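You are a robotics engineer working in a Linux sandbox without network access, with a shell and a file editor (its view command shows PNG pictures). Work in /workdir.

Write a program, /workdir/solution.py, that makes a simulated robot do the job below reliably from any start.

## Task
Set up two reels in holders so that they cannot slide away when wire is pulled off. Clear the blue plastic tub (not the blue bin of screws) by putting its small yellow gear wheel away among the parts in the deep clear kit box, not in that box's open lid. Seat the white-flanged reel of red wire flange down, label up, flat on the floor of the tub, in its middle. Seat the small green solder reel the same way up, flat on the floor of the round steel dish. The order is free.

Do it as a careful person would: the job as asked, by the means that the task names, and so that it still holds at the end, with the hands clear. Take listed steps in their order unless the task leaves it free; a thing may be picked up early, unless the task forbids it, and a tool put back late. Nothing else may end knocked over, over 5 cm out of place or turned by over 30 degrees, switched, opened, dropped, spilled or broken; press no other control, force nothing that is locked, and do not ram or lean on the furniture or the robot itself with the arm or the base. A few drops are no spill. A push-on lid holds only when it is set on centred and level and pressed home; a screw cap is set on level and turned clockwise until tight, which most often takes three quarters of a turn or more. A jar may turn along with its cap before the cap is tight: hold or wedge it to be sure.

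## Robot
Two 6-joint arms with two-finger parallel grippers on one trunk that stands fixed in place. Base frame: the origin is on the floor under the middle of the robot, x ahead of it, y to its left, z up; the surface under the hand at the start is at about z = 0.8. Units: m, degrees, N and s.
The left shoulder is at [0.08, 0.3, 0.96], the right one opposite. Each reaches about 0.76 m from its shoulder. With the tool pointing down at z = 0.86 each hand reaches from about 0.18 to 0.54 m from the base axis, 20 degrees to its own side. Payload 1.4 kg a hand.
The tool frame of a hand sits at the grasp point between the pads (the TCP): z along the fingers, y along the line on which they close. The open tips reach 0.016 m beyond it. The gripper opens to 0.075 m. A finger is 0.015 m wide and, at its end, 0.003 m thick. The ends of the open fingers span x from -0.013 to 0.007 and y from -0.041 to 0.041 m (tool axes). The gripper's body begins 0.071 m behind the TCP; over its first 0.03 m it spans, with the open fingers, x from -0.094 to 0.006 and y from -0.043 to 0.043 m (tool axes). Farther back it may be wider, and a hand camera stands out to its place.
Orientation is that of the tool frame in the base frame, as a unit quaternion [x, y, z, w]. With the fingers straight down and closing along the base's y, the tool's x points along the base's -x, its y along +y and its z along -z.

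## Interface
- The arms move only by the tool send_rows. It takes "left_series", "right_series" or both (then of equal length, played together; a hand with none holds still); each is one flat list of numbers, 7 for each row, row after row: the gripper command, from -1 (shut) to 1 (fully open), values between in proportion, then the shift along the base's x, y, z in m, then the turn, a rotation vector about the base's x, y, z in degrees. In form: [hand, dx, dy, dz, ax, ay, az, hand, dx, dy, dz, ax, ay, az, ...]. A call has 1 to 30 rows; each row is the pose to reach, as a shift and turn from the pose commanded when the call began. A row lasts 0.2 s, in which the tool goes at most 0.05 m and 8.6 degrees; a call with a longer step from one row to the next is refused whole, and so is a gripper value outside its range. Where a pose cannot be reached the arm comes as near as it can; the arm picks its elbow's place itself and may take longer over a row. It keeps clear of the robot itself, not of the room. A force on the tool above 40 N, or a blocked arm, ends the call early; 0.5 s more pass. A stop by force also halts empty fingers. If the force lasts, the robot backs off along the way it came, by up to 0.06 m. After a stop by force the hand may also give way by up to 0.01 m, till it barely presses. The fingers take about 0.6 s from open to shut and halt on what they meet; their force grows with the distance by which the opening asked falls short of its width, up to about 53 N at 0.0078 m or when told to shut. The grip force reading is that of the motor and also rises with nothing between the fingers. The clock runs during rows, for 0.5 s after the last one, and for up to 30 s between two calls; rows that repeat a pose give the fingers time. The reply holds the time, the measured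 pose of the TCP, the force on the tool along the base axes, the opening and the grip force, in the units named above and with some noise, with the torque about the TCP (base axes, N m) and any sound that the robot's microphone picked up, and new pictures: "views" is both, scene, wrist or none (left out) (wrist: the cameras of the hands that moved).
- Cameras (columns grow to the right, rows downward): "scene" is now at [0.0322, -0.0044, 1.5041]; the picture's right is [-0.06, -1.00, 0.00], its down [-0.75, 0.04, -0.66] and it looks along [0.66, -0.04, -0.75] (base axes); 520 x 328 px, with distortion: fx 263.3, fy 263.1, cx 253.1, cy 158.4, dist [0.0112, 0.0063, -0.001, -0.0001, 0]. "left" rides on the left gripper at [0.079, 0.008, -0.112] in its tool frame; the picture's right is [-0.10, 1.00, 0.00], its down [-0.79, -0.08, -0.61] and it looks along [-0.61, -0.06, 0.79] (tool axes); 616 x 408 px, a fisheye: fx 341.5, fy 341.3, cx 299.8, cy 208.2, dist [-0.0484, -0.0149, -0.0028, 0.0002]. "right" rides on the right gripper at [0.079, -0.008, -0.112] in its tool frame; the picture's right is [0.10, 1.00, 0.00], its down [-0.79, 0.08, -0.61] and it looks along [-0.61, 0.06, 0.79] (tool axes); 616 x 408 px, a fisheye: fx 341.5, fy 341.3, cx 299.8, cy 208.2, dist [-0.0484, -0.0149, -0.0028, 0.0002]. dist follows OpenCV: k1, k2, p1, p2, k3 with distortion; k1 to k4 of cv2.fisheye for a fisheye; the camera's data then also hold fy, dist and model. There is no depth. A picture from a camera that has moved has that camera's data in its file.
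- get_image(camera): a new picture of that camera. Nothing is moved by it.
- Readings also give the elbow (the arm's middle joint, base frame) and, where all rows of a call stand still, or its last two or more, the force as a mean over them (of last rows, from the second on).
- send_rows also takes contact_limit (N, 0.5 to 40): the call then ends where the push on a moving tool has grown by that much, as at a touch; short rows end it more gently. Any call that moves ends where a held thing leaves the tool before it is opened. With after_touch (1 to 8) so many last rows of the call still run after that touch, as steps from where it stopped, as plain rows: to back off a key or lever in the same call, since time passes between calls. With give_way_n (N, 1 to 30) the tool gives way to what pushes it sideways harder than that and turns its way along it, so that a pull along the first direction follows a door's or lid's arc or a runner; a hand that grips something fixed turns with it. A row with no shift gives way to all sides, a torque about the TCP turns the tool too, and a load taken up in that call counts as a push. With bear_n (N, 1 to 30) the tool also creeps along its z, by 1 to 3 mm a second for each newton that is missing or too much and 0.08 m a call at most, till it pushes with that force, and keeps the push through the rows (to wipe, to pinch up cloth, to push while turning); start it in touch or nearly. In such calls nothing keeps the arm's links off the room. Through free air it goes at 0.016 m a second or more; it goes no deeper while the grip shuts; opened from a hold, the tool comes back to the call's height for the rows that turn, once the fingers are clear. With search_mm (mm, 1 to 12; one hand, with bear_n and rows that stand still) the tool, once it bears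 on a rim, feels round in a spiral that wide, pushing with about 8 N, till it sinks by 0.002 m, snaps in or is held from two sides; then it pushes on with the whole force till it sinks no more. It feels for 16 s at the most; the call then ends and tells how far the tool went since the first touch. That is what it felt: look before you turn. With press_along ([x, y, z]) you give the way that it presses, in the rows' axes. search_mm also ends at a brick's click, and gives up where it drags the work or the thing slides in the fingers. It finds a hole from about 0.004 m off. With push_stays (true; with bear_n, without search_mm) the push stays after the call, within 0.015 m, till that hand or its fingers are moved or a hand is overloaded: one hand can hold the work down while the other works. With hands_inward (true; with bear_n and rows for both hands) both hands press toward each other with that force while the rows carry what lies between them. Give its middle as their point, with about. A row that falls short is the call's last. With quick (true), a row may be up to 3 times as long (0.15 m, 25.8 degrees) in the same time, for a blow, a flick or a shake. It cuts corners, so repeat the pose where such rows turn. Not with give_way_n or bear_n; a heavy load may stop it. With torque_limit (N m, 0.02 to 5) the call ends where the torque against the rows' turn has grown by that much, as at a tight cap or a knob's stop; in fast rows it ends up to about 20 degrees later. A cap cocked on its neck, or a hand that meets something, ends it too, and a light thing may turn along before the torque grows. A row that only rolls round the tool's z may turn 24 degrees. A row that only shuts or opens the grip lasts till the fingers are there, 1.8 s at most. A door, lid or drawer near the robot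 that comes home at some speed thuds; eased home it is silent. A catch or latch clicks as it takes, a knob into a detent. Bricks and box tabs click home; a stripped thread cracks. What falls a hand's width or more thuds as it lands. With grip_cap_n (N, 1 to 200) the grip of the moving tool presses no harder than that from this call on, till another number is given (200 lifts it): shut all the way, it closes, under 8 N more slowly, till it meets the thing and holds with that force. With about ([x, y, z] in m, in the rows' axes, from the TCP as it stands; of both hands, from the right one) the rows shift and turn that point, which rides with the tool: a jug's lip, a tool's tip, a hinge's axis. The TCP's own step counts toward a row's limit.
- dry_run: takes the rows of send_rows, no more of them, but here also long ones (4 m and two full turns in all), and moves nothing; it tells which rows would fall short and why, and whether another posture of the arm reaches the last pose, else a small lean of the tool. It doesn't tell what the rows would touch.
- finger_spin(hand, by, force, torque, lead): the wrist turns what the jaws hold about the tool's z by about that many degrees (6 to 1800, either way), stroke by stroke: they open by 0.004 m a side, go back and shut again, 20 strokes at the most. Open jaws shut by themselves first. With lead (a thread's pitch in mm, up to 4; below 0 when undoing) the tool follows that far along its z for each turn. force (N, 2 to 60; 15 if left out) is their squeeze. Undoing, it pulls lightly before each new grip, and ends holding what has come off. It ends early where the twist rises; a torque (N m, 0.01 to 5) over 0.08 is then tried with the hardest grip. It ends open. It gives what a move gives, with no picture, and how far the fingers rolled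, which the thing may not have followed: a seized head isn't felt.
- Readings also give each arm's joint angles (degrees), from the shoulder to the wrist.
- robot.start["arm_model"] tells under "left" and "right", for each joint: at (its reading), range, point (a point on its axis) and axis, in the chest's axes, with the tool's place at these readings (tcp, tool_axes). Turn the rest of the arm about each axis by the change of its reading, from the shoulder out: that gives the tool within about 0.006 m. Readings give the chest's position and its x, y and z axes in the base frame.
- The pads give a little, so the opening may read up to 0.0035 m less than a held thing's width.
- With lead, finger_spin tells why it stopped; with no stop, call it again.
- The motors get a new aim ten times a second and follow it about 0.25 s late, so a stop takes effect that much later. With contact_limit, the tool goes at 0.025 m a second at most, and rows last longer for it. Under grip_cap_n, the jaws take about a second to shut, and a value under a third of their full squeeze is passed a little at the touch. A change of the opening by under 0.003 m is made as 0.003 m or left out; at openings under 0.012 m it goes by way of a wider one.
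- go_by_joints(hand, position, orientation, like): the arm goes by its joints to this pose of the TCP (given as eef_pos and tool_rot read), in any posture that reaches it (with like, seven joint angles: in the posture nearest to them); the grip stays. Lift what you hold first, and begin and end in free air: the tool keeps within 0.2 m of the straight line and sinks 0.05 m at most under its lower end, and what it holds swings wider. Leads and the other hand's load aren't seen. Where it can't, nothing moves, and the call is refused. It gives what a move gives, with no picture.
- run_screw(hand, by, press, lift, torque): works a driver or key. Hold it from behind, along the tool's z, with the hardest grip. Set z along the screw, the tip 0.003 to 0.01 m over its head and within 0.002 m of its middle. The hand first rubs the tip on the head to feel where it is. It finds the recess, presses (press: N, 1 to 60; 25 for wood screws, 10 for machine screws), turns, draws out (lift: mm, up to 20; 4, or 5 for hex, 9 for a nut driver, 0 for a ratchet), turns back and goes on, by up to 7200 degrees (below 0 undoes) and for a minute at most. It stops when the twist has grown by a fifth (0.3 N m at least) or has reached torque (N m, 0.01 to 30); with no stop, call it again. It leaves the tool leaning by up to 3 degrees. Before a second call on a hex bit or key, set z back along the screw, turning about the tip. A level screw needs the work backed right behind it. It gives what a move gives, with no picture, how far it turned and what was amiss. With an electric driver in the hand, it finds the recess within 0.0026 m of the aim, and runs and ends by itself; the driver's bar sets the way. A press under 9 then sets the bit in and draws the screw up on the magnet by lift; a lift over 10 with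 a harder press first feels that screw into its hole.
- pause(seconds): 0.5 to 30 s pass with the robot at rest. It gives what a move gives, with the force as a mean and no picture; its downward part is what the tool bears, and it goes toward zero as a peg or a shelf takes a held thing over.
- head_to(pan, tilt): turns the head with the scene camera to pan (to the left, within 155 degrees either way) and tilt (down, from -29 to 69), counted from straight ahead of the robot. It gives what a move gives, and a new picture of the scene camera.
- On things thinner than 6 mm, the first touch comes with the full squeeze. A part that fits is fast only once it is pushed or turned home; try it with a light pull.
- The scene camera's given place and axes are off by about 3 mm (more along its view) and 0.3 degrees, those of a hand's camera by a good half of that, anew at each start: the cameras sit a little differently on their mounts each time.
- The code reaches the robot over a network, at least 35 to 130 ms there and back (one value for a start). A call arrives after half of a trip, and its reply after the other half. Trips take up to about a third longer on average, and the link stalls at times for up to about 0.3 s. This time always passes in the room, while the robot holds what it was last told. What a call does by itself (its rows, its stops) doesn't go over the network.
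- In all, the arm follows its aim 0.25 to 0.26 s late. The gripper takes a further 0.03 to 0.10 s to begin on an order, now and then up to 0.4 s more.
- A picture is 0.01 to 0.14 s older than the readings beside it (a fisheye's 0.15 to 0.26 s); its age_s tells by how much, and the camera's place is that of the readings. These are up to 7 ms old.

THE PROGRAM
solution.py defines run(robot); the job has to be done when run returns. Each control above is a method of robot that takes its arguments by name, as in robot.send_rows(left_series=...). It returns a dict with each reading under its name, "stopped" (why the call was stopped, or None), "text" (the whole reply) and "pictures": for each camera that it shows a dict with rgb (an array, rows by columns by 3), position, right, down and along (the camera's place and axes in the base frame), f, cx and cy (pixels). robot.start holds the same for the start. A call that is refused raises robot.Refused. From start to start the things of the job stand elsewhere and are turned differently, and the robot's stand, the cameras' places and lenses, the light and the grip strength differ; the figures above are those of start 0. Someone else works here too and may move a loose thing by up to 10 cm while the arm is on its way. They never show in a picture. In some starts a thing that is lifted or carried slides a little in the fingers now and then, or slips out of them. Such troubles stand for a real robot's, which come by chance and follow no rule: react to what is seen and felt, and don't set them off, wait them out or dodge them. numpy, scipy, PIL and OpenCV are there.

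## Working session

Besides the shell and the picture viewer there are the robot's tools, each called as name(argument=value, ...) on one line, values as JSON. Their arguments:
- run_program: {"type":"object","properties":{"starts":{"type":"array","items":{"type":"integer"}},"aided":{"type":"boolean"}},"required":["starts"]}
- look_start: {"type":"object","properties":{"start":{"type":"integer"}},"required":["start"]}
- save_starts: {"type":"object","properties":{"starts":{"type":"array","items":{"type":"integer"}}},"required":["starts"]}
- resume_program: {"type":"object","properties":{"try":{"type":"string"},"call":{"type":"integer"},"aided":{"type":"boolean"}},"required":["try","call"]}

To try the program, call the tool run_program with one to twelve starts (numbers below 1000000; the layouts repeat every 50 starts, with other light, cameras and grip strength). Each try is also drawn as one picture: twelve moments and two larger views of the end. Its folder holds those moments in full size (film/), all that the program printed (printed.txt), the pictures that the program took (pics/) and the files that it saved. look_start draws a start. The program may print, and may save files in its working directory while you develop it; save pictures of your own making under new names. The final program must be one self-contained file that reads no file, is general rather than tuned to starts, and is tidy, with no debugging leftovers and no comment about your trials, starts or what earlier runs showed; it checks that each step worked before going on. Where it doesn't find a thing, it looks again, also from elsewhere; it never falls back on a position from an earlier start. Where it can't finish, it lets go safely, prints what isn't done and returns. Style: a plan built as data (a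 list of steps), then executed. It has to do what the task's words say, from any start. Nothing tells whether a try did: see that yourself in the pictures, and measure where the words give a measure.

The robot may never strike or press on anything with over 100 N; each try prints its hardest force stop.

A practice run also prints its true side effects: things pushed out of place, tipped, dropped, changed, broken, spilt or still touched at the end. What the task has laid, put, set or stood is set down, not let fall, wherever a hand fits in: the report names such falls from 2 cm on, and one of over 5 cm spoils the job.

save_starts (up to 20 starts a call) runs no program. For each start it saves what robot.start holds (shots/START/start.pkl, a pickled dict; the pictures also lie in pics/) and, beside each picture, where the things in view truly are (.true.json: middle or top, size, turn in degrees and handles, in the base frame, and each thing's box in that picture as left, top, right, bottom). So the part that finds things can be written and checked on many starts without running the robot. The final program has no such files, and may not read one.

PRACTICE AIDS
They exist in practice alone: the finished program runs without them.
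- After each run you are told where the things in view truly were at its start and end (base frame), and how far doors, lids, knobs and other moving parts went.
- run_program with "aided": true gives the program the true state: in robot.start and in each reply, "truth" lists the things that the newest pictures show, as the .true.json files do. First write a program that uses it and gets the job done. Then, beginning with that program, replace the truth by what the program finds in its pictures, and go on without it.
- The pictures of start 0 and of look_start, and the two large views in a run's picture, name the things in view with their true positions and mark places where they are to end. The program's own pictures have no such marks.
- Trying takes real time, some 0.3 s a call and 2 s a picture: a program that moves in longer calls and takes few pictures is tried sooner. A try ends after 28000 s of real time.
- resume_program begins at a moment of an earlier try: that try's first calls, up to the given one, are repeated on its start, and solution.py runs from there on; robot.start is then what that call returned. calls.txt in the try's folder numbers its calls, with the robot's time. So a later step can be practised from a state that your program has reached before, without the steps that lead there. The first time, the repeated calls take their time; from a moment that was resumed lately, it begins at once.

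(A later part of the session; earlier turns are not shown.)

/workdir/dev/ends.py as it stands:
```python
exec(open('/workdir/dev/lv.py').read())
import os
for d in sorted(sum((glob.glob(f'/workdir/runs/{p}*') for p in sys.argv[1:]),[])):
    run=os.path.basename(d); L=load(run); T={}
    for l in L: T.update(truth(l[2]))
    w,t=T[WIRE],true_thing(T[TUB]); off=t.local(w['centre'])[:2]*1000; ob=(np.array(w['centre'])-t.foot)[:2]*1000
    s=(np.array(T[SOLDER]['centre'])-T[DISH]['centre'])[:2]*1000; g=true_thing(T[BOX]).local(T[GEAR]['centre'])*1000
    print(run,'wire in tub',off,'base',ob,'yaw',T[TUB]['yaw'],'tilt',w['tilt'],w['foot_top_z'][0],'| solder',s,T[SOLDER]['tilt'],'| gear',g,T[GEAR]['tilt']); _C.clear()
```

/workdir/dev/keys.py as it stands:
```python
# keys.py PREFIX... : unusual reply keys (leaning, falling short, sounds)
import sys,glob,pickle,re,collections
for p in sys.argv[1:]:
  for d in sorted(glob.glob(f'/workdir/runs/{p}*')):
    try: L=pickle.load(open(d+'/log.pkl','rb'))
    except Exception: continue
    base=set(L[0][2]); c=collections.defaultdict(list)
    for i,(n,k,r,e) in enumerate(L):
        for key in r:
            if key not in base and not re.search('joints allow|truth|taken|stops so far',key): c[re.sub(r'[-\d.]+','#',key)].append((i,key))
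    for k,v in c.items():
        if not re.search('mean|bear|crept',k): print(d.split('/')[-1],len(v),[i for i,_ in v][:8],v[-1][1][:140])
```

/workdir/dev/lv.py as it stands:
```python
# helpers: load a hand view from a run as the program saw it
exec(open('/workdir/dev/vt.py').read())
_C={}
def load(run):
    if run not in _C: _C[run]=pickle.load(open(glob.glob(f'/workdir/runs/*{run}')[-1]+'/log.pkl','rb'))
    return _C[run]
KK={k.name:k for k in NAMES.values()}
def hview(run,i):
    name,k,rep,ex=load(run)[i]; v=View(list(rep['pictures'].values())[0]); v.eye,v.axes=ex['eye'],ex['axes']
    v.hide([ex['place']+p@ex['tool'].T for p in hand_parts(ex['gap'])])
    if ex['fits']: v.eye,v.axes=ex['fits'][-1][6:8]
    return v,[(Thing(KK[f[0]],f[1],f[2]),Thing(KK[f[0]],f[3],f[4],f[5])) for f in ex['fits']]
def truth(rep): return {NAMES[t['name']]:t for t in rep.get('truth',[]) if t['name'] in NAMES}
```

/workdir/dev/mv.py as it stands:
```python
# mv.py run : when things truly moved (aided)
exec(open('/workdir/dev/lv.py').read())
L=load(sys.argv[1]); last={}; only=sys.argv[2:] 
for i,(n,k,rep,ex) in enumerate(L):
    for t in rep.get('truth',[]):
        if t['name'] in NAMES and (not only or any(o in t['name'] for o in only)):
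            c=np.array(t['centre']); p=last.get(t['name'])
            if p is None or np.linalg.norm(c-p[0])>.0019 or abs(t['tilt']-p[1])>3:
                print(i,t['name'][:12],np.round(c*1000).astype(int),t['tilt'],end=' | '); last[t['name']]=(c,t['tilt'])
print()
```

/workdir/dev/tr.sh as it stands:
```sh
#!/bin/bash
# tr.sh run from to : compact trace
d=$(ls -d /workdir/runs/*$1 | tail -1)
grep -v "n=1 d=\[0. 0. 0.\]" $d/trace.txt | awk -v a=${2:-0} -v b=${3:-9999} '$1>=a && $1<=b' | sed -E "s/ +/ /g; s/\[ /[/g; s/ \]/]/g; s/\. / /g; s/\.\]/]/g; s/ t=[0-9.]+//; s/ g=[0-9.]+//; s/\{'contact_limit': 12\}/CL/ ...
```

run_program(starts=[200,202,203,204,205,207,208,209,210,211], aided=true)

```text
start 200: the program ran to its end; ended at 199 s after 196 calls; force stops 0; side effects: none; picture: runs/034_start200/film.png
truly, at the start (base frame, m): gear wheel middle [0.48, -0.08, 0.809], turned -180.0 degrees; deep kit box middle [0.714, -0.085, 0.827], turned 157.0 degrees; wire reel middle [0.367, -0.24, 0.822], turned -77.0 degrees; plastic cell tub middle [0.48, -0.08, 0.818], turned -180.0 degrees; solder reel middle [0.332, 0.212, 0.813], turned 72.0 degrees; dish top [0.501, 0.145, 0.814], turned -82.0 degrees; marker pen middle [0.33, -0.41, 0.809], turned -100.0 degrees; voltage knob middle [0.483, -0.427, 0.884], turned to 0.0 degrees (shut 0.0, open 270.0); supply power button middle [0.54, -0.346, 0.829], slid to -0.0 (shut 0.0, open 0.003); cross screwdriver middle [0.558, 0.385, 0.815], turned -87.0 degrees; steel parts dish middle [0.501, 0.145, 0.815], turned -82.0 degrees; bench power supply middle [0.561, -0.42, 0.864], turned -120.0 degrees; hex key middle [0.607, 0.455, 0.802], turned -100.0 degrees; masking tape middle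 [0.4, -0.57, 0.812], turned -180.0 degrees; deep kit box catch middle [0.601, -0.084, 0.854], turned to 90.0 degrees (shut 0.0, open 90.0); servo plug middle [0.616, -0.088, 0.857], turned 167.0 degrees
truly, at the end (base frame, m): gear wheel middle [0.675, -0.097, 0.843], turned 162.0 degrees; deep kit box middle [0.714, -0.085, 0.827], turned 157.0 degrees; wire reel middle [0.478, -0.075, 0.826], turned -49.0 degrees; plastic cell tub middle [0.48, -0.074, 0.818], turned 180.0 degrees; solder reel middle [0.501, 0.144, 0.827], turned 75.0 degrees; dish top [0.501, 0.145, 0.814], turned -82.0 degrees; marker pen middle [0.33, -0.41, 0.809], turned -100.0 degrees; voltage knob middle [0.483, -0.427, 0.884], turned to 0.0 degrees (shut 0.0, open 270.0); masking tape middle [0.4, -0.57, 0.812], turned -180.0 degrees; output button middle [0.521, -0.379, 0.829], slid to -0.0 (shut 0.0, open 0.003); bench power supply middle [0.561, -0.42, 0.864], turned -120.0 degrees; supply power button middle [0.54, -0.346, 0.829], slid to -0.0 (shut 0.0, open 0.003); cross screwdriver middle [0.558, 0.385, 0.815], turned -87.0 degrees; wire offcut middle [0.382, -0.715, 0.802], turned -80.0 degrees; hex key middle [0.607, 0.455, 0.802], turned -100.0 degrees; wire offcut middle [0.451, -0.692, 0.802], turned -150.0 degrees
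truly, parts that move: voltage knob turns from 0 (shut) to 270 (open) degrees: 0 at the start, 0 to 0 on the way, 0 at the end; supply power button slides from 0 (shut) to 3 (open) mm: -0 at the start, -0 to -0 on the way, -0 at the end; deep kit box catch turns from 0 (shut) to 90 (open) degrees: 90 at the start, 90 to 90 on the way, 90 at the end; servo horn turns from -90 (shut) to 90 (open) degrees: -0 at the start, -0 to -0 on the way, -0 at the end; output button slides from 0 (shut) to 3 (open) mm: -0 at the start, -0 to -0 on the way, -0 at the end; deep kit box catch turns from 0 (shut) to 90 (open) degrees: 90 at the start, 90 to 90 on the way, 90 at the end; deep kit box catch turns from 0 (shut) to 90 (open) degrees: 90 at the start, 90 to 90 on the way, 90 at the end; thumb stick turns from -25 (shut) to 25 (open) degrees: -0 at the start, -0 to -0 on the way, -0 at the end
196 all done

start 202: the program ran to its end; ended at 213 s after 204 calls; force stops 0; side effects: none; picture: runs/034_start202/film.png
truly, at the start (base frame, m): gear wheel middle [0.53, -0.08, 0.809], turned -180.0 degrees; deep kit box middle [0.764, -0.085, 0.827], turned 157.0 degrees; wire reel middle [0.369, -0.198, 0.822], turned -63.0 degrees; plastic cell tub middle [0.53, -0.08, 0.818], turned -180.0 degrees; solder reel middle [0.439, 0.279, 0.813], turned -74.0 degrees; dish top [0.509, 0.078, 0.814], turned 131.0 degrees; marker pen middle [0.38, -0.41, 0.809], turned -100.0 degrees; voltage knob middle [0.533, -0.427, 0.884], turned to 0.0 degrees (shut 0.0, open 270.0); output button middle [0.571, -0.379, 0.829], slid to -0.0 (shut 0.0, open 0.003); supply power button middle [0.59, -0.346, 0.829], slid to -0.0 (shut 0.0, open 0.003); cross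 screwdriver middle [0.608, 0.385, 0.815], turned -87.0 degrees; bench power supply middle [0.611, -0.42, 0.864], turned -120.0 degrees; steel parts dish middle [0.509, 0.078, 0.815], turned 131.0 degrees; masking tape middle [0.45, -0.57, 0.812], turned -180.0 degrees; hex key middle [0.657, 0.455, 0.802], turned -100.0 degrees; deep kit box catch middle [0.651, -0.084, 0.854], turned to 90.0 degrees (shut 0.0, open 90.0)
truly, at the end (base frame, m): gear wheel middle [0.727, -0.095, 0.843], turned -177.0 degrees; deep kit box middle [0.764, -0.085, 0.827], turned 157.0 degrees; wire reel middle [0.529, -0.075, 0.826], turned -49.0 degrees; plastic cell tub middle [0.531, -0.074, 0.818], turned 180.0 degrees; solder reel middle [0.509, 0.077, 0.827], turned -102.0 degrees; dish top [0.509, 0.078, 0.814], turned 131.0 degrees; marker pen middle [0.38, -0.41, 0.809], turned -100.0 degrees; voltage knob middle [0.533, -0.427, 0.884], turned to 0.0 degrees (shut 0.0, open 270.0); masking tape middle [0.45, -0.57, 0.812], turned -180.0 degrees; output button middle [0.571, -0.379, 0.829], slid to -0.0 (shut 0.0, open 0.003); bench power supply middle [0.611, -0.42, 0.864], turned -120.0 degrees; supply power button middle [0.59, -0.346, 0.829], slid to -0.0 (shut 0.0, open 0.003); cross screwdriver middle [0.608, 0.385, 0.815], turned -87.0 degrees; wire offcut middle [0.432, -0.715, 0.802], turned -80.0 degrees; hex key middle [0.657, 0.455, 0.802], turned -100.0 degrees
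truly, parts that move: voltage knob turns from 0 (shut) to 270 (open) degrees: 0 at the start, 0 to 0 on the way, 0 at the end; output button slides from 0 (shut) to 3 (open) mm: -0 at the start, -0 to -0 on the way, -0 at the end; supply power button slides from 0 (shut) to 3 (open) mm: -0 at the start, -0 to -0 on the way, -0 at the end; deep kit box catch turns from 0 (shut) to 90 (open) degrees: 90 at the start, 90 to 90 on the way, 90 at the end; deep kit box catch turns from 0 (shut) to 90 (open) degrees: 90 at the start, 90 to 90 on the way, 90 at the end; deep kit box catch turns from 0 (shut) to 90 (open) degrees: 90 at the start, 90 to 90 on the way, 90 at the end; thumb stick turns from -25 (shut) to 25 (open) degrees: -0 at the start, -0 to -0 on the way, -0 at the end; servo horn turns from -90 (shut) to 90 (open) degrees: -0 at the start, -0 to -0 on the way, -0 at the end
204 all done

start 203: the program ran to its end; ended at 226 s after 211 calls; force stops 0; side effects: none; picture: runs/034_start203/film.png
truly, at the start (base frame, m): gear wheel middle [0.48, -0.08, 0.809], turned -180.0 degrees; deep kit box middle [0.714, -0.085, 0.827], turned 157.0 degrees; wire reel middle [0.418, -0.215, 0.822], turned -146.0 degrees; plastic cell tub middle [0.48, -0.08, 0.818], turned -180.0 degrees; solder reel middle [0.375, 0.151, 0.813], turned -32.0 degrees; dish top [0.504, 0.11, 0.814], turned 80.0 degrees; marker pen middle [0.33, -0.41, 0.809], turned -100.0 degrees; voltage knob middle [0.483, -0.427, 0.884], turned to 0.0 degrees (shut 0.0, open 270.0); output button middle [0.521, -0.379, 0.829], slid to -0.0 (shut 0.0, open 0.003); supply power button middle [0.54, -0.346, 0.829], slid to -0.0 (shut 0.0, open 0.003); cross screwdriver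 middle [0.558, 0.385, 0.815], turned -87.0 degrees; bench power supply middle [0.561, -0.42, 0.864], turned -120.0 degrees; steel parts dish middle [0.504, 0.11, 0.815], turned 80.0 degrees; hex key middle [0.607, 0.455, 0.802], turned -100.0 degrees; masking tape middle [0.4, -0.57, 0.812], turned -180.0 degrees; deep kit box catch middle [0.601, -0.084, 0.854], turned to 90.0 degrees (shut 0.0, open 90.0)
truly, at the end (base frame, m): gear wheel middle [0.673, -0.099, 0.843], turned 177.0 degrees; deep kit box middle [0.714, -0.085, 0.827], turned 157.0 degrees; wire reel middle [0.479, -0.075, 0.826], turned -127.0 degrees; plastic cell tub middle [0.48, -0.074, 0.818], turned 179.0 degrees; solder reel middle [0.505, 0.111, 0.827], turned -25.0 degrees; dish top [0.504, 0.11, 0.814], turned 80.0 degrees; marker pen middle [0.33, -0.41, 0.809], turned -100.0 degrees; voltage knob middle [0.483, -0.427, 0.884], turned to 0.0 degrees (shut 0.0, open 270.0); masking tape middle [0.4, -0.57, 0.812], turned -180.0 degrees; output button middle [0.521, -0.379, 0.829], slid to -0.0 (shut 0.0, open 0.003); bench power supply middle [0.561, -0.42, 0.864], turned -120.0 degrees; supply power button middle [0.54, -0.346, 0.829], slid to -0.0 (shut 0.0, open 0.003); cross screwdriver middle [0.558, 0.385, 0.815], turned -87.0 degrees; wire offcut middle [0.382, -0.715, 0.802], turned -80.0 degrees; wire offcut middle [0.451, -0.692, 0.802], turned -150.0 degrees; hex key middle [0.607, 0.455, 0.802], turned -100.0 degrees
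truly, parts that move: voltage knob turns from 0 (shut) to 270 (open) degrees: 0 at the start, 0 to 0 on the way, 0 at the end; output button slides from 0 (shut) to 3 (open) mm: -0 at the start, -0 to -0 on the way, -0 at the end; supply power button slides from 0 (shut) to 3 (open) mm: -0 at the start, -0 to -0 on the way, -0 at the end; deep kit box catch turns from 0 (shut) to 90 (open) degrees: 90 at the start, 90 to 90 on the way, 90 at the end; deep kit box catch turns from 0 (shut) to 90 (open) degrees: 90 at the start, 90 to 90 on the way, 90 at the end; deep kit box catch turns from 0 (shut) to 90 (open) degrees: 90 at the start, 90 to 90 on the way, 90 at the end; thumb stick turns from -25 (shut) to 25 (open) degrees: -0 at the start, -0 to -0 on the way, -0 at the end; servo horn turns from -90 (shut) to 90 (open) degrees: -0 at the start, -0 to -0 on the way, -0 at the end
211 all done

start 204: the program ran to its end; ended at 201 s after 200 calls; force stops 0; side effects: none; picture: runs/034_start204/film.png
truly, at the start (base frame, m): gear wheel middle [0.48, -0.13, 0.809], turned -180.0 degrees; deep kit box middle [0.714, -0.135, 0.827], turned 157.0 degrees; wire reel middle [0.402, -0.387, 0.822], turned -175.0 degrees; plastic cell tub middle [0.48, -0.13, 0.818], turned -180.0 degrees; solder reel middle [0.454, 0.205, 0.813], turned 87.0 degrees; dish top [0.404, 0.063, 0.814], turned 72.0 degrees; cross screwdriver middle [0.558, 0.335, 0.815], turned -87.0 degrees; supply power button middle [0.54, -0.396, 0.829], slid to -0.0 (shut 0.0, open 0.003); marker pen middle [0.33, -0.46, 0.809], turned -100.0 degrees; voltage knob middle [0.483, -0.477, 0.884], turned to 0.0 degrees (shut 0.0, open 270.0); hex key middle [0.607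, 0.405, 0.802], turned -100.0 degrees; bench power supply middle [0.561, -0.47, 0.864], turned -120.0 degrees; steel parts dish middle [0.404, 0.063, 0.815], turned 72.0 degrees; deep kit box catch middle [0.601, -0.134, 0.854], turned to 90.0 degrees (shut 0.0, open 90.0); servo plug middle [0.616, -0.138, 0.857], turned 167.0 degrees; servo lead middle [0.663, -0.186, 0.863]
truly, at the end (base frame, m): gear wheel middle [0.675, -0.146, 0.843], turned -174.0 degrees; deep kit box middle [0.714, -0.135, 0.827], turned 157.0 degrees; wire reel middle [0.48, -0.127, 0.826], turned -120.0 degrees; plastic cell tub middle [0.481, -0.125, 0.818], turned 180.0 degrees; solder reel middle [0.406, 0.064, 0.827], turned 81.0 degrees; dish top [0.404, 0.063, 0.814], turned 72.0 degrees; marker pen middle [0.33, -0.46, 0.809], turned -100.0 degrees; voltage knob middle [0.483, -0.477, 0.884], turned to 0.0 degrees (shut 0.0, open 270.0); masking tape middle [0.4, -0.62, 0.812], turned -180.0 degrees; output button middle [0.521, -0.429, 0.829], slid to -0.0 (shut 0.0, open 0.003); supply power button middle [0.54, -0.396, 0.829], slid to -0.0 (shut 0.0, open 0.003); bench power supply middle [0.561, -0.47, 0.864], turned -120.0 degrees; cross screwdriver middle [0.558, 0.335, 0.815], turned -87.0 degrees; hex key middle [0.607, 0.405, 0.802], turned -100.0 degrees; wire offcut middle [0.382, -0.765, 0.802], turned -80.0 degrees; wire offcut middle [0.451, -0.742, 0.802], turned -150.0 degrees
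truly, parts that move: supply power button slides from 0 (shut) to 3 (open) mm: -0 at the start, -0 to -0 on the way, -0 at the end; voltage knob turns from 0 (shut) to 270 (open) degrees: 0 at the start, 0 to 0 on the way, 0 at the end; deep kit box catch turns from 0 (shut) to 90 (open) degrees: 90 at the start, 90 to 90 on the way, 90 at the end; deep kit box catch turns from 0 (shut) to 90 (open) degrees: 90 at the start, 90 to 90 on the way, 90 at the end; deep kit box catch turns from 0 (shut) to 90 (open) degrees: 90 at the start, 90 to 90 on the way, 90 at the end; thumb stick turns from -25 (shut) to 25 (open) degrees: -0 at the start, -0 to -0 on the way, -0 at the end; servo horn turns from -90 (shut) to 90 (open) degrees: -0 at the start, -0 to -0 on the way, -0 at the end; output button slides from 0 (shut) to 3 (open) mm: -0 at the start, -0 to -0 on the way, -0 at the end
200 all done

start 205: the program ran to its end; ended at 204 s after 203 calls; force stops 0; side effects: none; picture: runs/034_start205/film.png
truly, at the start (base frame, m): gear wheel middle [0.48, -0.03, 0.809], turned -180.0 degrees; deep kit box middle [0.714, -0.035, 0.827], turned 157.0 degrees; wire reel middle [0.36, -0.168, 0.822], turned 171.0 degrees; plastic cell tub middle [0.48, -0.03, 0.818], turned -180.0 degrees; solder reel middle [0.407, 0.341, 0.813], turned -22.0 degrees; dish top [0.448, 0.143, 0.814], turned 120.0 degrees; marker pen middle [0.33, -0.36, 0.809], turned -100.0 degrees; output button middle [0.521, -0.329, 0.829], slid to -0.0 (shut 0.0, open 0.003); supply power button middle [0.54, -0.296, 0.829], slid to -0.0 (shut 0.0, open 0.003); bench power supply middle [0.561, -0.37, 0.864], turned -120.0 degrees; steel parts dish middle [0.448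, 0.143, 0.815], turned 120.0 degrees; cross screwdriver middle [0.558, 0.435, 0.815], turned -87.0 degrees; masking tape middle [0.4, -0.52, 0.812], turned -180.0 degrees; hex key middle [0.607, 0.505, 0.802], turned -100.0 degrees; propeller nut middle [0.701, 0.19, 0.879], turned -180.0 degrees; anticlockwise propeller middle [0.692, 0.203, 0.873], turned -180.0 degrees
truly, at the end (base frame, m): gear wheel middle [0.674, -0.046, 0.843], turned -167.0 degrees; deep kit box middle [0.714, -0.035, 0.827], turned 157.0 degrees; wire reel middle [0.481, -0.024, 0.826], turned -170.0 degrees; plastic cell tub middle [0.481, -0.023, 0.818], turned 180.0 degrees; solder reel middle [0.448, 0.142, 0.827], turned -42.0 degrees; dish top [0.448, 0.143, 0.814], turned 120.0 degrees; marker pen middle [0.33, -0.36, 0.809], turned -100.0 degrees; voltage knob middle [0.483, -0.377, 0.884], turned to 0.0 degrees (shut 0.0, open 270.0); masking tape middle [0.4, -0.52, 0.812], turned -180.0 degrees; output button middle [0.521, -0.329, 0.829], slid to -0.0 (shut 0.0, open 0.003); bench power supply middle [0.561, -0.37, 0.864], turned -120.0 degrees; wire offcut middle [0.382, -0.665, 0.802], turned -80.0 degrees; supply power button middle [0.54, -0.296, 0.829], slid to -0.0 (shut 0.0, open 0.003); cross screwdriver middle [0.558, 0.435, 0.815], turned -87.0 degrees; steel parts dish middle [0.448, 0.143, 0.815], turned 120.0 degrees; hex key middle [0.607, 0.505, 0.802], turned -100.0 degrees
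truly, parts that move: output button slides from 0 (shut) to 3 (open) mm: -0 at the start, -0 to -0 on the way, -0 at the end; supply power button slides from 0 (shut) to 3 (open) mm: -0 at the start, -0 to -0 on the way, -0 at the end; deep kit box catch turns from 0 (shut) to 90 (open) degrees: 90 at the start, 90 to 90 on the way, 90 at the end; voltage knob turns from 0 (shut) to 270 (open) degrees: 0 at the start, 0 to 0 on the way, 0 at the end; deep kit box catch turns from 0 (shut) to 90 (open) degrees: 90 at the start, 90 to 90 on the way, 90 at the end; deep kit box catch turns from 0 (shut) to 90 (open) degrees: 90 at the start, 90 to 90 on the way, 90 at the end; thumb stick turns from -25 (shut) to 25 (open) degrees: -0 at the start, -0 to -0 on the way, -0 at the end; servo horn turns from -90 (shut) to 90 (open) degrees: -0 at the start, -0 to -0 on the way, -0 at the end
203 all done

start 207: the program ran to its end; ended at 212 s after 198 calls; force stops 0; side effects: none; picture: runs/034_start207/film.png
truly, at the start (base frame, m): gear wheel middle [0.48, -0.08, 0.809], turned -180.0 degrees; deep kit box middle [0.714, -0.085, 0.827], turned 157.0 degrees; wire reel middle [0.384, -0.2, 0.822], turned 31.0 degrees; plastic cell tub middle [0.48, -0.08, 0.818], turned -180.0 degrees; solder reel middle [0.448, 0.248, 0.813], turned -59.0 degrees; dish top [0.415, 0.072, 0.814], turned -67.0 degrees; marker pen middle [0.33, -0.41, 0.809], turned -100.0 degrees; voltage knob middle [0.483, -0.427, 0.884], turned to 0.0 degrees (shut 0.0, open 270.0); output button middle [0.521, -0.379, 0.829], slid to -0.0 (shut 0.0, open 0.003); supply power button middle [0.54, -0.346, 0.829], slid to -0.0 (shut 0.0, open 0.003); cross screwdriver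 middle [0.558, 0.385, 0.815], turned -87.0 degrees; bench power supply middle [0.561, -0.42, 0.864], turned -120.0 degrees; steel parts dish middle [0.415, 0.072, 0.815], turned -67.0 degrees; hex key middle [0.607, 0.455, 0.802], turned -100.0 degrees; masking tape middle [0.4, -0.57, 0.812], turned -180.0 degrees; deep kit box catch middle [0.601, -0.084, 0.854], turned to 90.0 degrees (shut 0.0, open 90.0)
truly, at the end (base frame, m): gear wheel middle [0.674, -0.096, 0.843], turned -172.0 degrees; deep kit box middle [0.714, -0.085, 0.827], turned 157.0 degrees; wire reel middle [0.481, -0.075, 0.826], turned 46.0 degrees; plastic cell tub middle [0.481, -0.073, 0.818], turned 180.0 degrees; solder reel middle [0.415, 0.072, 0.827], turned -78.0 degrees; dish top [0.415, 0.072, 0.814], turned -67.0 degrees; marker pen middle [0.33, -0.41, 0.809], turned -100.0 degrees; voltage knob middle [0.483, -0.427, 0.884], turned to 0.0 degrees (shut 0.0, open 270.0); masking tape middle [0.4, -0.57, 0.812], turned -180.0 degrees; output button middle [0.521, -0.379, 0.829], slid to -0.0 (shut 0.0, open 0.003); bench power supply middle [0.561, -0.42, 0.864], turned -120.0 degrees; supply power button middle [0.54, -0.346, 0.829], slid to -0.0 (shut 0.0, open 0.003); cross screwdriver middle [0.558, 0.385, 0.815], turned -87.0 degrees; wire offcut middle [0.382, -0.715, 0.802], turned -80.0 degrees; wire offcut middle [0.451, -0.692, 0.802], turned -150.0 degrees; hex key middle [0.607, 0.455, 0.802], turned -100.0 degrees
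truly, parts that move: voltage knob turns from 0 (shut) to 270 (open) degrees: 0 at the start, 0 to 0 on the way, 0 at the end; output button slides from 0 (shut) to 3 (open) mm: -0 at the start, -0 to -0 on the way, -0 at the end; supply power button slides from 0 (shut) to 3 (open) mm: -0 at the start, -0 to -0 on the way, -0 at the end; deep kit box catch turns from 0 (shut) to 90 (open) degrees: 90 at the start, 90 to 90 on the way, 90 at the end; deep kit box catch turns from 0 (shut) to 90 (open) degrees: 90 at the start, 90 to 90 on the way, 90 at the end; deep kit box catch turns from 0 (shut) to 90 (open) degrees: 90 at the start, 90 to 90 on the way, 90 at the end; thumb stick turns from -25 (shut) to 25 (open) degrees: -0 at the start, -0 to -0 on the way, -0 at the end; servo horn turns from -90 (shut) to 90 (open) degrees: -0 at the start, -0 to -0 on the way, -0 at the end
198 all done

start 208: the program ran to its end; ended at 197 s after 197 calls; force stops 0; side effects: none; picture: runs/034_start208/film.png
truly, at the start (base frame, m): gear wheel middle [0.48, -0.03, 0.809], turned -180.0 degrees; deep kit box middle [0.714, -0.035, 0.827], turned 157.0 degrees; wire reel middle [0.33, -0.132, 0.822], turned 176.0 degrees; plastic cell tub middle [0.48, -0.03, 0.818], turned -180.0 degrees; solder reel middle [0.417, 0.271, 0.813], turned -128.0 degrees; dish top [0.384, 0.131, 0.814], turned 124.0 degrees; marker pen middle [0.33, -0.36, 0.809], turned -100.0 degrees; output button middle [0.521, -0.329, 0.829], slid to -0.0 (shut 0.0, open 0.003); supply power button middle [0.54, -0.296, 0.829], slid to -0.0 (shut 0.0, open 0.003); bench power supply middle [0.561, -0.37, 0.864], turned -120.0 degrees; steel parts dish middle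 [0.384, 0.131, 0.815], turned 124.0 degrees; masking tape middle [0.4, -0.52, 0.812], turned -180.0 degrees; cross screwdriver middle [0.558, 0.435, 0.815], turned -87.0 degrees; hex key middle [0.607, 0.505, 0.802], turned -100.0 degrees; propeller nut middle [0.701, 0.19, 0.879], turned -180.0 degrees; anticlockwise propeller middle [0.692, 0.203, 0.873], turned -180.0 degrees
truly, at the end (base frame, m): gear wheel middle [0.676, -0.041, 0.843], turned -162.0 degrees; deep kit box middle [0.714, -0.035, 0.827], turned 157.0 degrees; wire reel middle [0.481, -0.023, 0.826], turned 178.0 degrees; plastic cell tub middle [0.482, -0.023, 0.818], turned 180.0 degrees; solder reel middle [0.382, 0.13, 0.827], turned -146.0 degrees; dish top [0.384, 0.131, 0.814], turned 124.0 degrees; marker pen middle [0.33, -0.36, 0.809], turned -100.0 degrees; voltage knob middle [0.483, -0.377, 0.884], turned to 0.0 degrees (shut 0.0, open 270.0); masking tape middle [0.4, -0.52, 0.812], turned -180.0 degrees; output button middle [0.521, -0.329, 0.829], slid to -0.0 (shut 0.0, open 0.003); bench power supply middle [0.561, -0.37, 0.864], turned -120.0 degrees; wire offcut middle [0.382, -0.665, 0.802], turned -80.0 degrees; supply power button middle [0.54, -0.296, 0.829], slid to -0.0 (shut 0.0, open 0.003); cross screwdriver middle [0.558, 0.435, 0.815], turned -87.0 degrees; wire offcut middle [0.451, -0.642, 0.802], turned -150.0 degrees; steel parts dish middle [0.384, 0.131, 0.815], turned 124.0 degrees
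truly, parts that move: output button slides from 0 (shut) to 3 (open) mm: -0 at the start, -0 to -0 on the way, -0 at the end; supply power button slides from 0 (shut) to 3 (open) mm: -0 at the start, -0 to -0 on the way, -0 at the end; deep kit box catch turns from 0 (shut) to 90 (open) degrees: 90 at the start, 90 to 90 on the way, 90 at the end; voltage knob turns from 0 (shut) to 270 (open) degrees: 0 at the start, 0 to 0 on the way, 0 at the end; deep kit box catch turns from 0 (shut) to 90 (open) degrees: 90 at the start, 90 to 90 on the way, 90 at the end; deep kit box catch turns from 0 (shut) to 90 (open) degrees: 90 at the start, 90 to 90 on the way, 90 at the end; thumb stick turns from -25 (shut) to 25 (open) degrees: -0 at the start, -0 to -0 on the way, 0 at the end; servo horn turns from -90 (shut) to 90 (open) degrees: -0 at the start, -0 to -0 on the way, -0 at the end
197 all done

start 209: the program ran to its end; ended at 210 s after 206 calls; force stops 0; side effects: none; picture: runs/034_start209/film.png
truly, at the start (base frame, m): gear wheel middle [0.53, -0.03, 0.809], turned -180.0 degrees; deep kit box middle [0.764, -0.035, 0.827], turned 157.0 degrees; wire reel middle [0.499, -0.2, 0.822], turned -162.0 degrees; plastic cell tub middle [0.53, -0.03, 0.818], turned -180.0 degrees; solder reel middle [0.541, 0.233, 0.813], turned 139.0 degrees; dish top [0.454, 0.111, 0.814], turned -4.0 degrees; marker pen middle [0.38, -0.36, 0.809], turned -100.0 degrees; output button middle [0.571, -0.329, 0.829], slid to -0.0 (shut 0.0, open 0.003); supply power button middle [0.59, -0.296, 0.829], slid to -0.0 (shut 0.0, open 0.003); steel parts dish middle [0.454, 0.111, 0.815], turned -4.0 degrees; bench power supply middle [0.611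, -0.37, 0.864], turned -120.0 degrees; masking tape middle [0.45, -0.52, 0.812], turned -180.0 degrees; cross screwdriver middle [0.608, 0.435, 0.815], turned -87.0 degrees; hex key middle [0.657, 0.505, 0.802], turned -100.0 degrees; wire offcut middle [0.501, -0.642, 0.802], turned -150.0 degrees; propeller nut middle [0.751, 0.19, 0.879], turned -180.0 degrees
truly, at the end (base frame, m): gear wheel middle [0.721, -0.048, 0.843], turned 167.0 degrees; deep kit box middle [0.764, -0.035, 0.827], turned 157.0 degrees; wire reel middle [0.533, -0.022, 0.826], turned -142.0 degrees; plastic cell tub middle [0.533, -0.021, 0.818], turned -180.0 degrees; solder reel middle [0.451, 0.108, 0.827], turned 119.0 degrees; dish top [0.454, 0.111, 0.814], turned -4.0 degrees; marker pen middle [0.38, -0.36, 0.809], turned -100.0 degrees; masking tape middle [0.45, -0.52, 0.812], turned -180.0 degrees; voltage knob middle [0.533, -0.377, 0.884], turned to 0.0 degrees (shut 0.0, open 270.0); wire offcut middle [0.432, -0.665, 0.802], turned -80.0 degrees; output button middle [0.571, -0.329, 0.829], slid to -0.0 (shut 0.0, open 0.003); bench power supply middle [0.611, -0.37, 0.864], turned -120.0 degrees; cross screwdriver middle [0.608, 0.435, 0.815], turned -87.0 degrees; supply power button middle [0.59, -0.296, 0.829], slid to -0.0 (shut 0.0, open 0.003); steel parts dish middle [0.454, 0.111, 0.815], turned -4.0 degrees; hex key middle [0.657, 0.505, 0.802], turned -100.0 degrees
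truly, parts that move: output button slides from 0 (shut) to 3 (open) mm: -0 at the start, -0 to -0 on the way, -0 at the end; supply power button slides from 0 (shut) to 3 (open) mm: -0 at the start, -0 to -0 on the way, -0 at the end; deep kit box catch turns from 0 (shut) to 90 (open) degrees: 90 at the start, 90 to 90 on the way, 90 at the end; voltage knob turns from 0 (shut) to 270 (open) degrees: 0 at the start, 0 to 0 on the way, 0 at the end; deep kit box catch turns from 0 (shut) to 90 (open) degrees: 90 at the start, 90 to 90 on the way, 90 at the end; deep kit box catch turns from 0 (shut) to 90 (open) degrees: 90 at the start, 90 to 90 on the way, 90 at the end; thumb stick turns from -25 (shut) to 25 (open) degrees: -0 at the start, -0 to -0 on the way, -0 at the end; servo horn turns from -90 (shut) to 90 (open) degrees: -0 at the start, -0 to -0 on the way, -0 at the end
206 all done

start 210: the program ran to its end; ended at 208 s after 206 calls; force stops 0; side effects: none; picture: runs/034_start210/film.png
truly, at the start (base frame, m): gear wheel middle [0.53, -0.03, 0.809], turned -180.0 degrees; deep kit box middle [0.764, -0.035, 0.827], turned 157.0 degrees; wire reel middle [0.398, -0.182, 0.822], turned 144.0 degrees; plastic cell tub middle [0.53, -0.03, 0.818], turned -180.0 degrees; solder reel middle [0.459, 0.307, 0.813], turned -154.0 degrees; dish top [0.449, 0.158, 0.814], turned -102.0 degrees; marker pen middle [0.38, -0.36, 0.809], turned -100.0 degrees; voltage knob middle [0.533, -0.377, 0.884], turned to 0.0 degrees (shut 0.0, open 270.0); steel parts dish middle [0.449, 0.158, 0.815], turned -102.0 degrees; output button middle [0.571, -0.329, 0.829], slid to -0.0 (shut 0.0, open 0.003); supply power button middle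 [0.59, -0.296, 0.829], slid to -0.0 (shut 0.0, open 0.003); bench power supply middle [0.611, -0.37, 0.864], turned -120.0 degrees; masking tape middle [0.45, -0.52, 0.812], turned -180.0 degrees; cross screwdriver middle [0.608, 0.435, 0.815], turned -87.0 degrees; hex key middle [0.657, 0.505, 0.802], turned -100.0 degrees; wire offcut middle [0.501, -0.642, 0.802], turned -150.0 degrees
truly, at the end (base frame, m): gear wheel middle [0.725, -0.042, 0.843], turned -170.0 degrees; deep kit box middle [0.763, -0.033, 0.827], turned 156.0 degrees; wire reel middle [0.537, -0.032, 0.826], turned 159.0 degrees; plastic cell tub middle [0.536, -0.034, 0.818], turned -180.0 degrees; solder reel middle [0.45, 0.157, 0.827], turned 175.0 degrees; dish top [0.449, 0.158, 0.814], turned -102.0 degrees; marker pen middle [0.38, -0.36, 0.809], turned -100.0 degrees; masking tape middle [0.45, -0.52, 0.812], turned -180.0 degrees; voltage knob middle [0.533, -0.377, 0.884], turned to 0.0 degrees (shut 0.0, open 270.0); wire offcut middle [0.432, -0.665, 0.802], turned -80.0 degrees; steel parts dish middle [0.449, 0.158, 0.815], turned -102.0 degrees; output button middle [0.571, -0.329, 0.829], slid to -0.0 (shut 0.0, open 0.003); bench power supply middle [0.611, -0.37, 0.864], turned -120.0 degrees; cross screwdriver middle [0.608, 0.435, 0.815], turned -87.0 degrees; supply power button middle [0.59, -0.296, 0.829], slid to -0.0 (shut 0.0, open 0.003); hex key middle [0.657, 0.505, 0.802], turned -100.0 degrees
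truly, parts that move: voltage knob turns from 0 (shut) to 270 (open) degrees: 0 at the start, 0 to 0 on the way, 0 at the end; output button slides from 0 (shut) to 3 (open) mm: -0 at the start, -0 to -0 on the way, -0 at the end; supply power button slides from 0 (shut) to 3 (open) mm: -0 at the start, -0 to -0 on the way, -0 at the end; deep kit box catch turns from 0 (shut) to 90 (open) degrees: 90 at the start, 90 to 90 on the way, 90 at the end; deep kit box catch turns from 0 (shut) to 90 (open) degrees: 90 at the start, 90 to 90 on the way, 90 at the end; deep kit box catch turns from 0 (shut) to 90 (open) degrees: 90 at the start, 90 to 90 on the way, 90 at the end; thumb stick turns from -25 (shut) to 25 (open) degrees: -0 at the start, -0 to -0 on the way, -0 at the end; servo horn turns from -90 (shut) to 90 (open) degrees: -0 at the start, -0 to -0 on the way, -0 at the end
206 all done

start 211: the program ran to its end; ended at 202 s after 204 calls; force stops 0; side effects: none; picture: runs/034_start211/film.png
truly, at the start (base frame, m): gear wheel middle [0.48, -0.18, 0.809], turned -180.0 degrees; deep kit box middle [0.714, -0.185, 0.827], turned 157.0 degrees; wire reel middle [0.392, -0.366, 0.822], turned 121.0 degrees; plastic cell tub middle [0.48, -0.18, 0.818], turned -180.0 degrees; solder reel middle [0.482, 0.216, 0.813], turned 79.0 degrees; dish top [0.588, 0.082, 0.814], turned 92.0 degrees; cross screwdriver middle [0.558, 0.285, 0.815], turned -87.0 degrees; supply power button middle [0.54, -0.446, 0.829], slid to -0.0 (shut 0.0, open 0.003); hex key middle [0.607, 0.355, 0.802], turned -100.0 degrees; output button middle [0.521, -0.479, 0.829], slid to -0.0 (shut 0.0, open 0.003); marker pen middle [0.33, -0.51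, 0.809], turned -100.0 degrees; deep kit box catch middle [0.601, -0.184, 0.854], turned to 90.0 degrees (shut 0.0, open 90.0); voltage knob middle [0.483, -0.527, 0.884], turned to 0.0 degrees (shut 0.0, open 270.0); servo plug middle [0.616, -0.188, 0.857], turned 167.0 degrees; frame screw middle [0.561, 0.505, 0.803], turned -140.0 degrees; servo lead middle [0.663, -0.236, 0.863]
truly, at the end (base frame, m): gear wheel middle [0.673, -0.198, 0.843], turned 166.0 degrees; deep kit box middle [0.714, -0.185, 0.827], turned 157.0 degrees; wire reel middle [0.479, -0.177, 0.826], turned 165.0 degrees; plastic cell tub middle [0.48, -0.175, 0.818], turned 180.0 degrees; solder reel middle [0.592, 0.077, 0.827], turned 65.0 degrees; dish top [0.588, 0.082, 0.814], turned 92.0 degrees; marker pen middle [0.33, -0.51, 0.809], turned -100.0 degrees; voltage knob middle [0.483, -0.527, 0.884], turned to 0.0 degrees (shut 0.0, open 270.0); output button middle [0.521, -0.479, 0.829], slid to -0.0 (shut 0.0, open 0.003); supply power button middle [0.54, -0.446, 0.829], slid to -0.0 (shut 0.0, open 0.003); masking tape middle [0.4, -0.67, 0.812], turned -180.0 degrees; bench power supply middle [0.561, -0.52, 0.864], turned -120.0 degrees; cross screwdriver middle [0.558, 0.285, 0.815], turned -87.0 degrees; hex key middle [0.607, 0.355, 0.802], turned -100.0 degrees
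truly, parts that move: supply power button slides from 0 (shut) to 3 (open) mm: -0 at the start, -0 to -0 on the way, -0 at the end; output button slides from 0 (shut) to 3 (open) mm: -0 at the start, -0 to -0 on the way, -0 at the end; deep kit box catch turns from 0 (shut) to 90 (open) degrees: 90 at the start, 90 to 90 on the way, 90 at the end; voltage knob turns from 0 (shut) to 270 (open) degrees: 0 at the start, 0 to 0 on the way, 0 at the end; servo horn turns from -90 (shut) to 90 (open) degrees: -0 at the start, -0 to -0 on the way, -0 at the end; deep kit box catch turns from 0 (shut) to 90 (open) degrees: 90 at the start, 90 to 90 on the way, 90 at the end; deep kit box catch turns from 0 (shut) to 90 (open) degrees: 90 at the start, 90 to 90 on the way, 90 at the end; thumb stick turns from -25 (shut) to 25 (open) degrees: -0 at the start, -0 to -0 on the way, -0 at the end
204 all done
```

```bash
cd /workdir; cp -r sol tmp/sol_034; python3 dev/ends.py 034 030; python3 dev/keys.py 034; python3 dev/mv.py 034_start210 box tub | fold -w 200; W=150 dev/tr.sh 034_start210 34 62
```

```text
0 deep kit box [764 -35 827] 0 | 0 plastic cell [530 -30 818] 0 | 23 plastic cell [533 -28 818] 0 | 24 plastic cell [537 -34 818] 0 | 64 deep kit box [763 -33 827] 0 | 
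 34 r n=1 d=[0.8 0.7 6] w=[0.1 -0.2 0] err=[1.4 0.9 1.7] at=[527.4 -27.8 842.5] F=[-0.5 -1 -2.4] gap=24.2 
 35 r n=1 d=[-0.5 -0.3 10] w=[-0.1 0.1 -0] err=[0.7 -0.8 -0.9] at=[527.6 -28.9 851.6] F=[-0.4 -0.5 -2.2] gap=24.2 
 36 r n=1 d=[-0.7 0.4 10] w=[-0.1 0.1 0.1] err=[2.2 0.5 3.2] at=[529.1 -28 864.8] F=[-2 -1.6 -1.3] gap=24.2 
 37 r n=1 d=[-1.6 -0.2 10] w=[-0 0.1 0.1] err=[-1.6 -0 -2.9] at=[525.9 -28.2 871.9] F=[-4.8 -4.8 -2.5] gap=24.2 
 38 r n=1 d=[0.4 -0.1 10] w=[0.2 -0.2 0] err=[1.4 0.7 2.7] at=[527.7 -27.6 884.6] F=[5.2 3.1 -0.8] gap=24.2 
 39 r n=1 d=[-0.7 -0.4 10] w=[-0.2 0.3 0.1] err=[-0.2 -0.2 -2.4] at=[526.8 -28.2 892.2] F=[-1 -0.3 -2.7] gap=24.2 
 40 r n=1 d=[-0.2 -0.1 10] w=[-0 0.1 0] err=[1.5 0.7 5.8] at=[528.1 -27.6 908] F=[-1.5 -1.5 -1.8] gap=24.2 
 41 r n=14 d=[183.2 -19.3 -18.6] w=[19 -39.2 -8.4] err=[-2.9 4.2 17.8] at=[708.4 -42.7 907.2] F=[-0.6 0.2 1.5] gap=24.2 
 42 r n=1 d=[0 0 6] w=[0 0 0] err=[-0.1 -1.2 -7.3] at=[708.3 -43.9 905.9] F=[-10.3 -2.5 0.6] gap=24.2 
 43 r n=1 d=[0.1 0.7 6] w=[0.1 -0.3 0] err=[-0.2 -0.9 -5.6] at=[708.2 -44.1 906.3] F=[1.5 0.6 0.1] gap=24.2 
 44 r n=1 d=[0.1 0.8 6] w=[0.1 -0.3 0] err=[-0.8 -0.7 -6.3] at=[707.5 -44 906] F=[1.9 1.1 -1] gap=24.2 
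 45 r n=1 d=[0.5 0.8 6] w=[0.2 -0.6 0] err=[0.6 -0.9 -3.7] at=[708.6 -44.1 908.3] F=[8.2 4.3 -3.1] gap=24.2 
 46 r n=1 d=[-0.1 0.8 6] w=[0.1 -0.4 0.1] err=[-0.3 -0.3 -6] at=[708.2 -43.6 908.3] F=[4.3 2 -2.7] gap=24.2 
 47 r n=1 d=[0.1 0.5 6] w=[0.1 -0.4 0] err=[0.5 -0.1 0] at=[708.8 -43.2 914.3] F=[-4.6 -1.8 -2.1] gap=24.2 
 48 r n=1 d=[-0.2 0.3 8.3] w=[0 -0.2 -0] err=[0 0.6 -0.9] at=[708.6 -42.3 921.7] F=[1.3 -0.4 -2] gap=24.2 
 50 held s=0.84 top=[3.4 -0.1 9.7] up=[-15.9 0.2 -55.1] foot=[720.7 -37.6 912] lean=55.3
 50 see kit box s=0.60/0.39 at=[768.3 -34.9 802.4] moved=[-6.6 -8.4 2.4] lean=1.8 skew=[-1.3 0.4 0.6] tit=[42.6 -13.6 75.1]
 50 best_release right cost=5.4 head=31 tilt=60 roll=-15
 50 == put
 51 r n=7 d=[-0.8 -9.6 0] w=[-17.3 4.1 15.4] err=[-0.2 2.8 20.6] at=[707.6 -49.1 942.3] F=[-15.1 -5.1 -2.1] gap=24.2 
 52 r n=1 d=[0 -0.3 -6] w=[-0.8 0.9 -0.1] err=[0.4 0.4 3] at=[708 -49 939.3] F=[-1.5 0.4 1.3] gap=24.2 
 53 r n=1 d=[-0.2 -0.5 -6] w=[-0.4 0.6 -0.2] err=[0 -0.6 -0.3] at=[707.8 -50.1 933] F=[-16.3 -5.8 -2.2] gap=24.2 
 54 r n=1 d=[-0.1 -0.2 -10] w=[-0.1 0.1 -0] err=[1.3 0.7 5.7] at=[709 -49.6 928.7] F=[0.8 0 2.9] gap=24.2 
 55 r n=1 d=[-0.8 -0.4 -6] w=[-0.1 0.3 -0.1] err=[-0.5 -0.6 -4.6] at=[707.7 -50.6 918.1] F=[0.3 0 2.1] gap=24.2 
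 56 r n=1 d=[0 -0.4 -10] w=[0.1 -0.2 0.1] err=[-0.2 0.5 1.4] at=[707.5 -50.5 909.5] F=[-5.5 -2 0.8] gap=24.2 
 57 r n=1 d=[0.2 -0.7 -10] w=[0.2 -0.2 0.1] err=[0.1 0 -1.6] at=[707.8 -51.2 897.9] F=[0.7 -0.2 1.5] gap=24.2 
 58 r n=1 d=[0 -0.6 -9.3] w=[-0 0.1 0] err=[-0.3 0 1.9] at=[707.5 -51.8 890.5] F=[-4.8 -0.7 1.2] gap=24.2 
 59 r n=1 d=[0.2 -0.1 -1.9] w=[-0 0.1 0.1] err=[0.2 0.2 0.2] at=[707.9 -51.7 888.8] F=[-5.2 -1.6 1.7] gap=24.2 
 60 r n=1 d=[-0.6 -0.3 -6] w=[-0.1 0.1 -0] err=[0.5 0.1 1.5] at=[707.8 -51.9 884.3] F=[-1.4 0 2.2] gap=24.2 
 61 r n=1 d=[-1.2 -0.5 -9.9] w=[-0 0.1 0] err=[0.6 -0.7 0.8] at=[707.2 -53.1 875.2] F=[7.8 3 1.4] gap=24.2 
 62 r n=1 d=[-1 0.2 -5.6] w=[0.1 0 0.1] err=[-1 -0.7 -3] at=[705.2 -53.6 866.6] F=[-7.3 -0.8 2.1] gap=24.2 Traceback (most recent call last):
  File "/workdir/dev/ends.py", line 4, in <module>
    run=os.path.basename(d); L=load(run); T={}
                               ~~~~^^^^^
  File "<string>", line 5, in load
FileNotFoundError: [Errno 2] No such file or directory: '/workdir/runs/030_start101/log.pkl'
```

```bash
cd /workdir && python3 dev/ends.py 034; cat dev/ends.py | head -20
```

```text
034_start200 wire in tub [2. 1.] base [-2. -1.] yaw 180.0 tilt 0 0.804 | solder [ 0. -1.] 0 | gear [-31.2 -26.3  43. ] 0
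034_start202 wire in tub [2. 1.] base [-2. -1.] yaw 180.0 tilt 0 0.804 | solder [ 0. -1.] 0 | gear [-30.2 -23.7  43. ] 0
034_start203 wire in tub [1. 1.] base [-1. -1.] yaw 179.0 tilt 0 0.804 | solder [1. 1.] 0 | gear [-32.3 -28.9  43. ] 0
034_start204 wire in tub [1. 2.] base [-1. -2.] yaw 180.0 tilt 0 0.804 | solder [2. 1.] 0 | gear [-31.6 -25.4  43. ] 0
034_start205 wire in tub [-0.  1.] base [ 0. -1.] yaw 180.0 tilt 0 0.804 | solder [ 0. -1.] 0 | gear [-32.5 -25.8  43. ] 0
034_start207 wire in tub [-0.  2.] base [ 0. -2.] yaw 180.0 tilt 0 0.804 | solder [0. 0.] 0 | gear [-32.5 -25.8  43. ] 0
034_start208 wire in tub [1. 0.] base [-1.  0.] yaw 180.0 tilt 0 0.804 | solder [-2. -1.] 0 | gear [-32.6 -20.4  43. ] 0
034_start209 wire in tub [0. 1.] base [ 0. -1.] yaw -180.0 tilt 0 0.804 | solder [-3. -3.] 0 | gear [-34.5 -28.8  43. ] 0
034_start210 wire in tub [-1. -2.] base [1. 2.] yaw -180.0 tilt 0 0.804 | solder [ 1. -1.] 0 | gear [-31.1 -23.7  43. ] 0
034_start211 wire in tub [1. 2.] base [-1. -2.] yaw 180.0 tilt 0 0.804 | solder [ 4. -5.] 0 | gear [-32.7 -28.   43. ] 0
exec(open('/workdir/dev/lv.py').read())
import os
for d in sorted(sum((glob.glob(f'/workdir/runs/{p}*') for p in sys.argv[1:]),[])):
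    run=os.path.basename(d); L=load(run); T={}
    for l in L: T.update(truth(l[2]))
    w,t=T[WIRE],true_thing(T[TUB]); off=t.local(w['centre'])[:2]*1000; ob=(np.array(w['centre'])-t.foot)[:2]*1000
    s=(np.array(T[SOLDER]['centre'])-T[DISH]['centre'])[:2]*1000; g=true_thing(T[BOX]).local(T[GEAR]['centre'])*1000
    print(run,'wire in tub',off,'base',ob,'yaw',T[TUB]['yaw'],'tilt',w['tilt'],w['foot_top_z'][0],'| solder',s,T[SOLDER]['tilt'],'| gear',g,T[GEAR]['tilt']); _C.clear()
```

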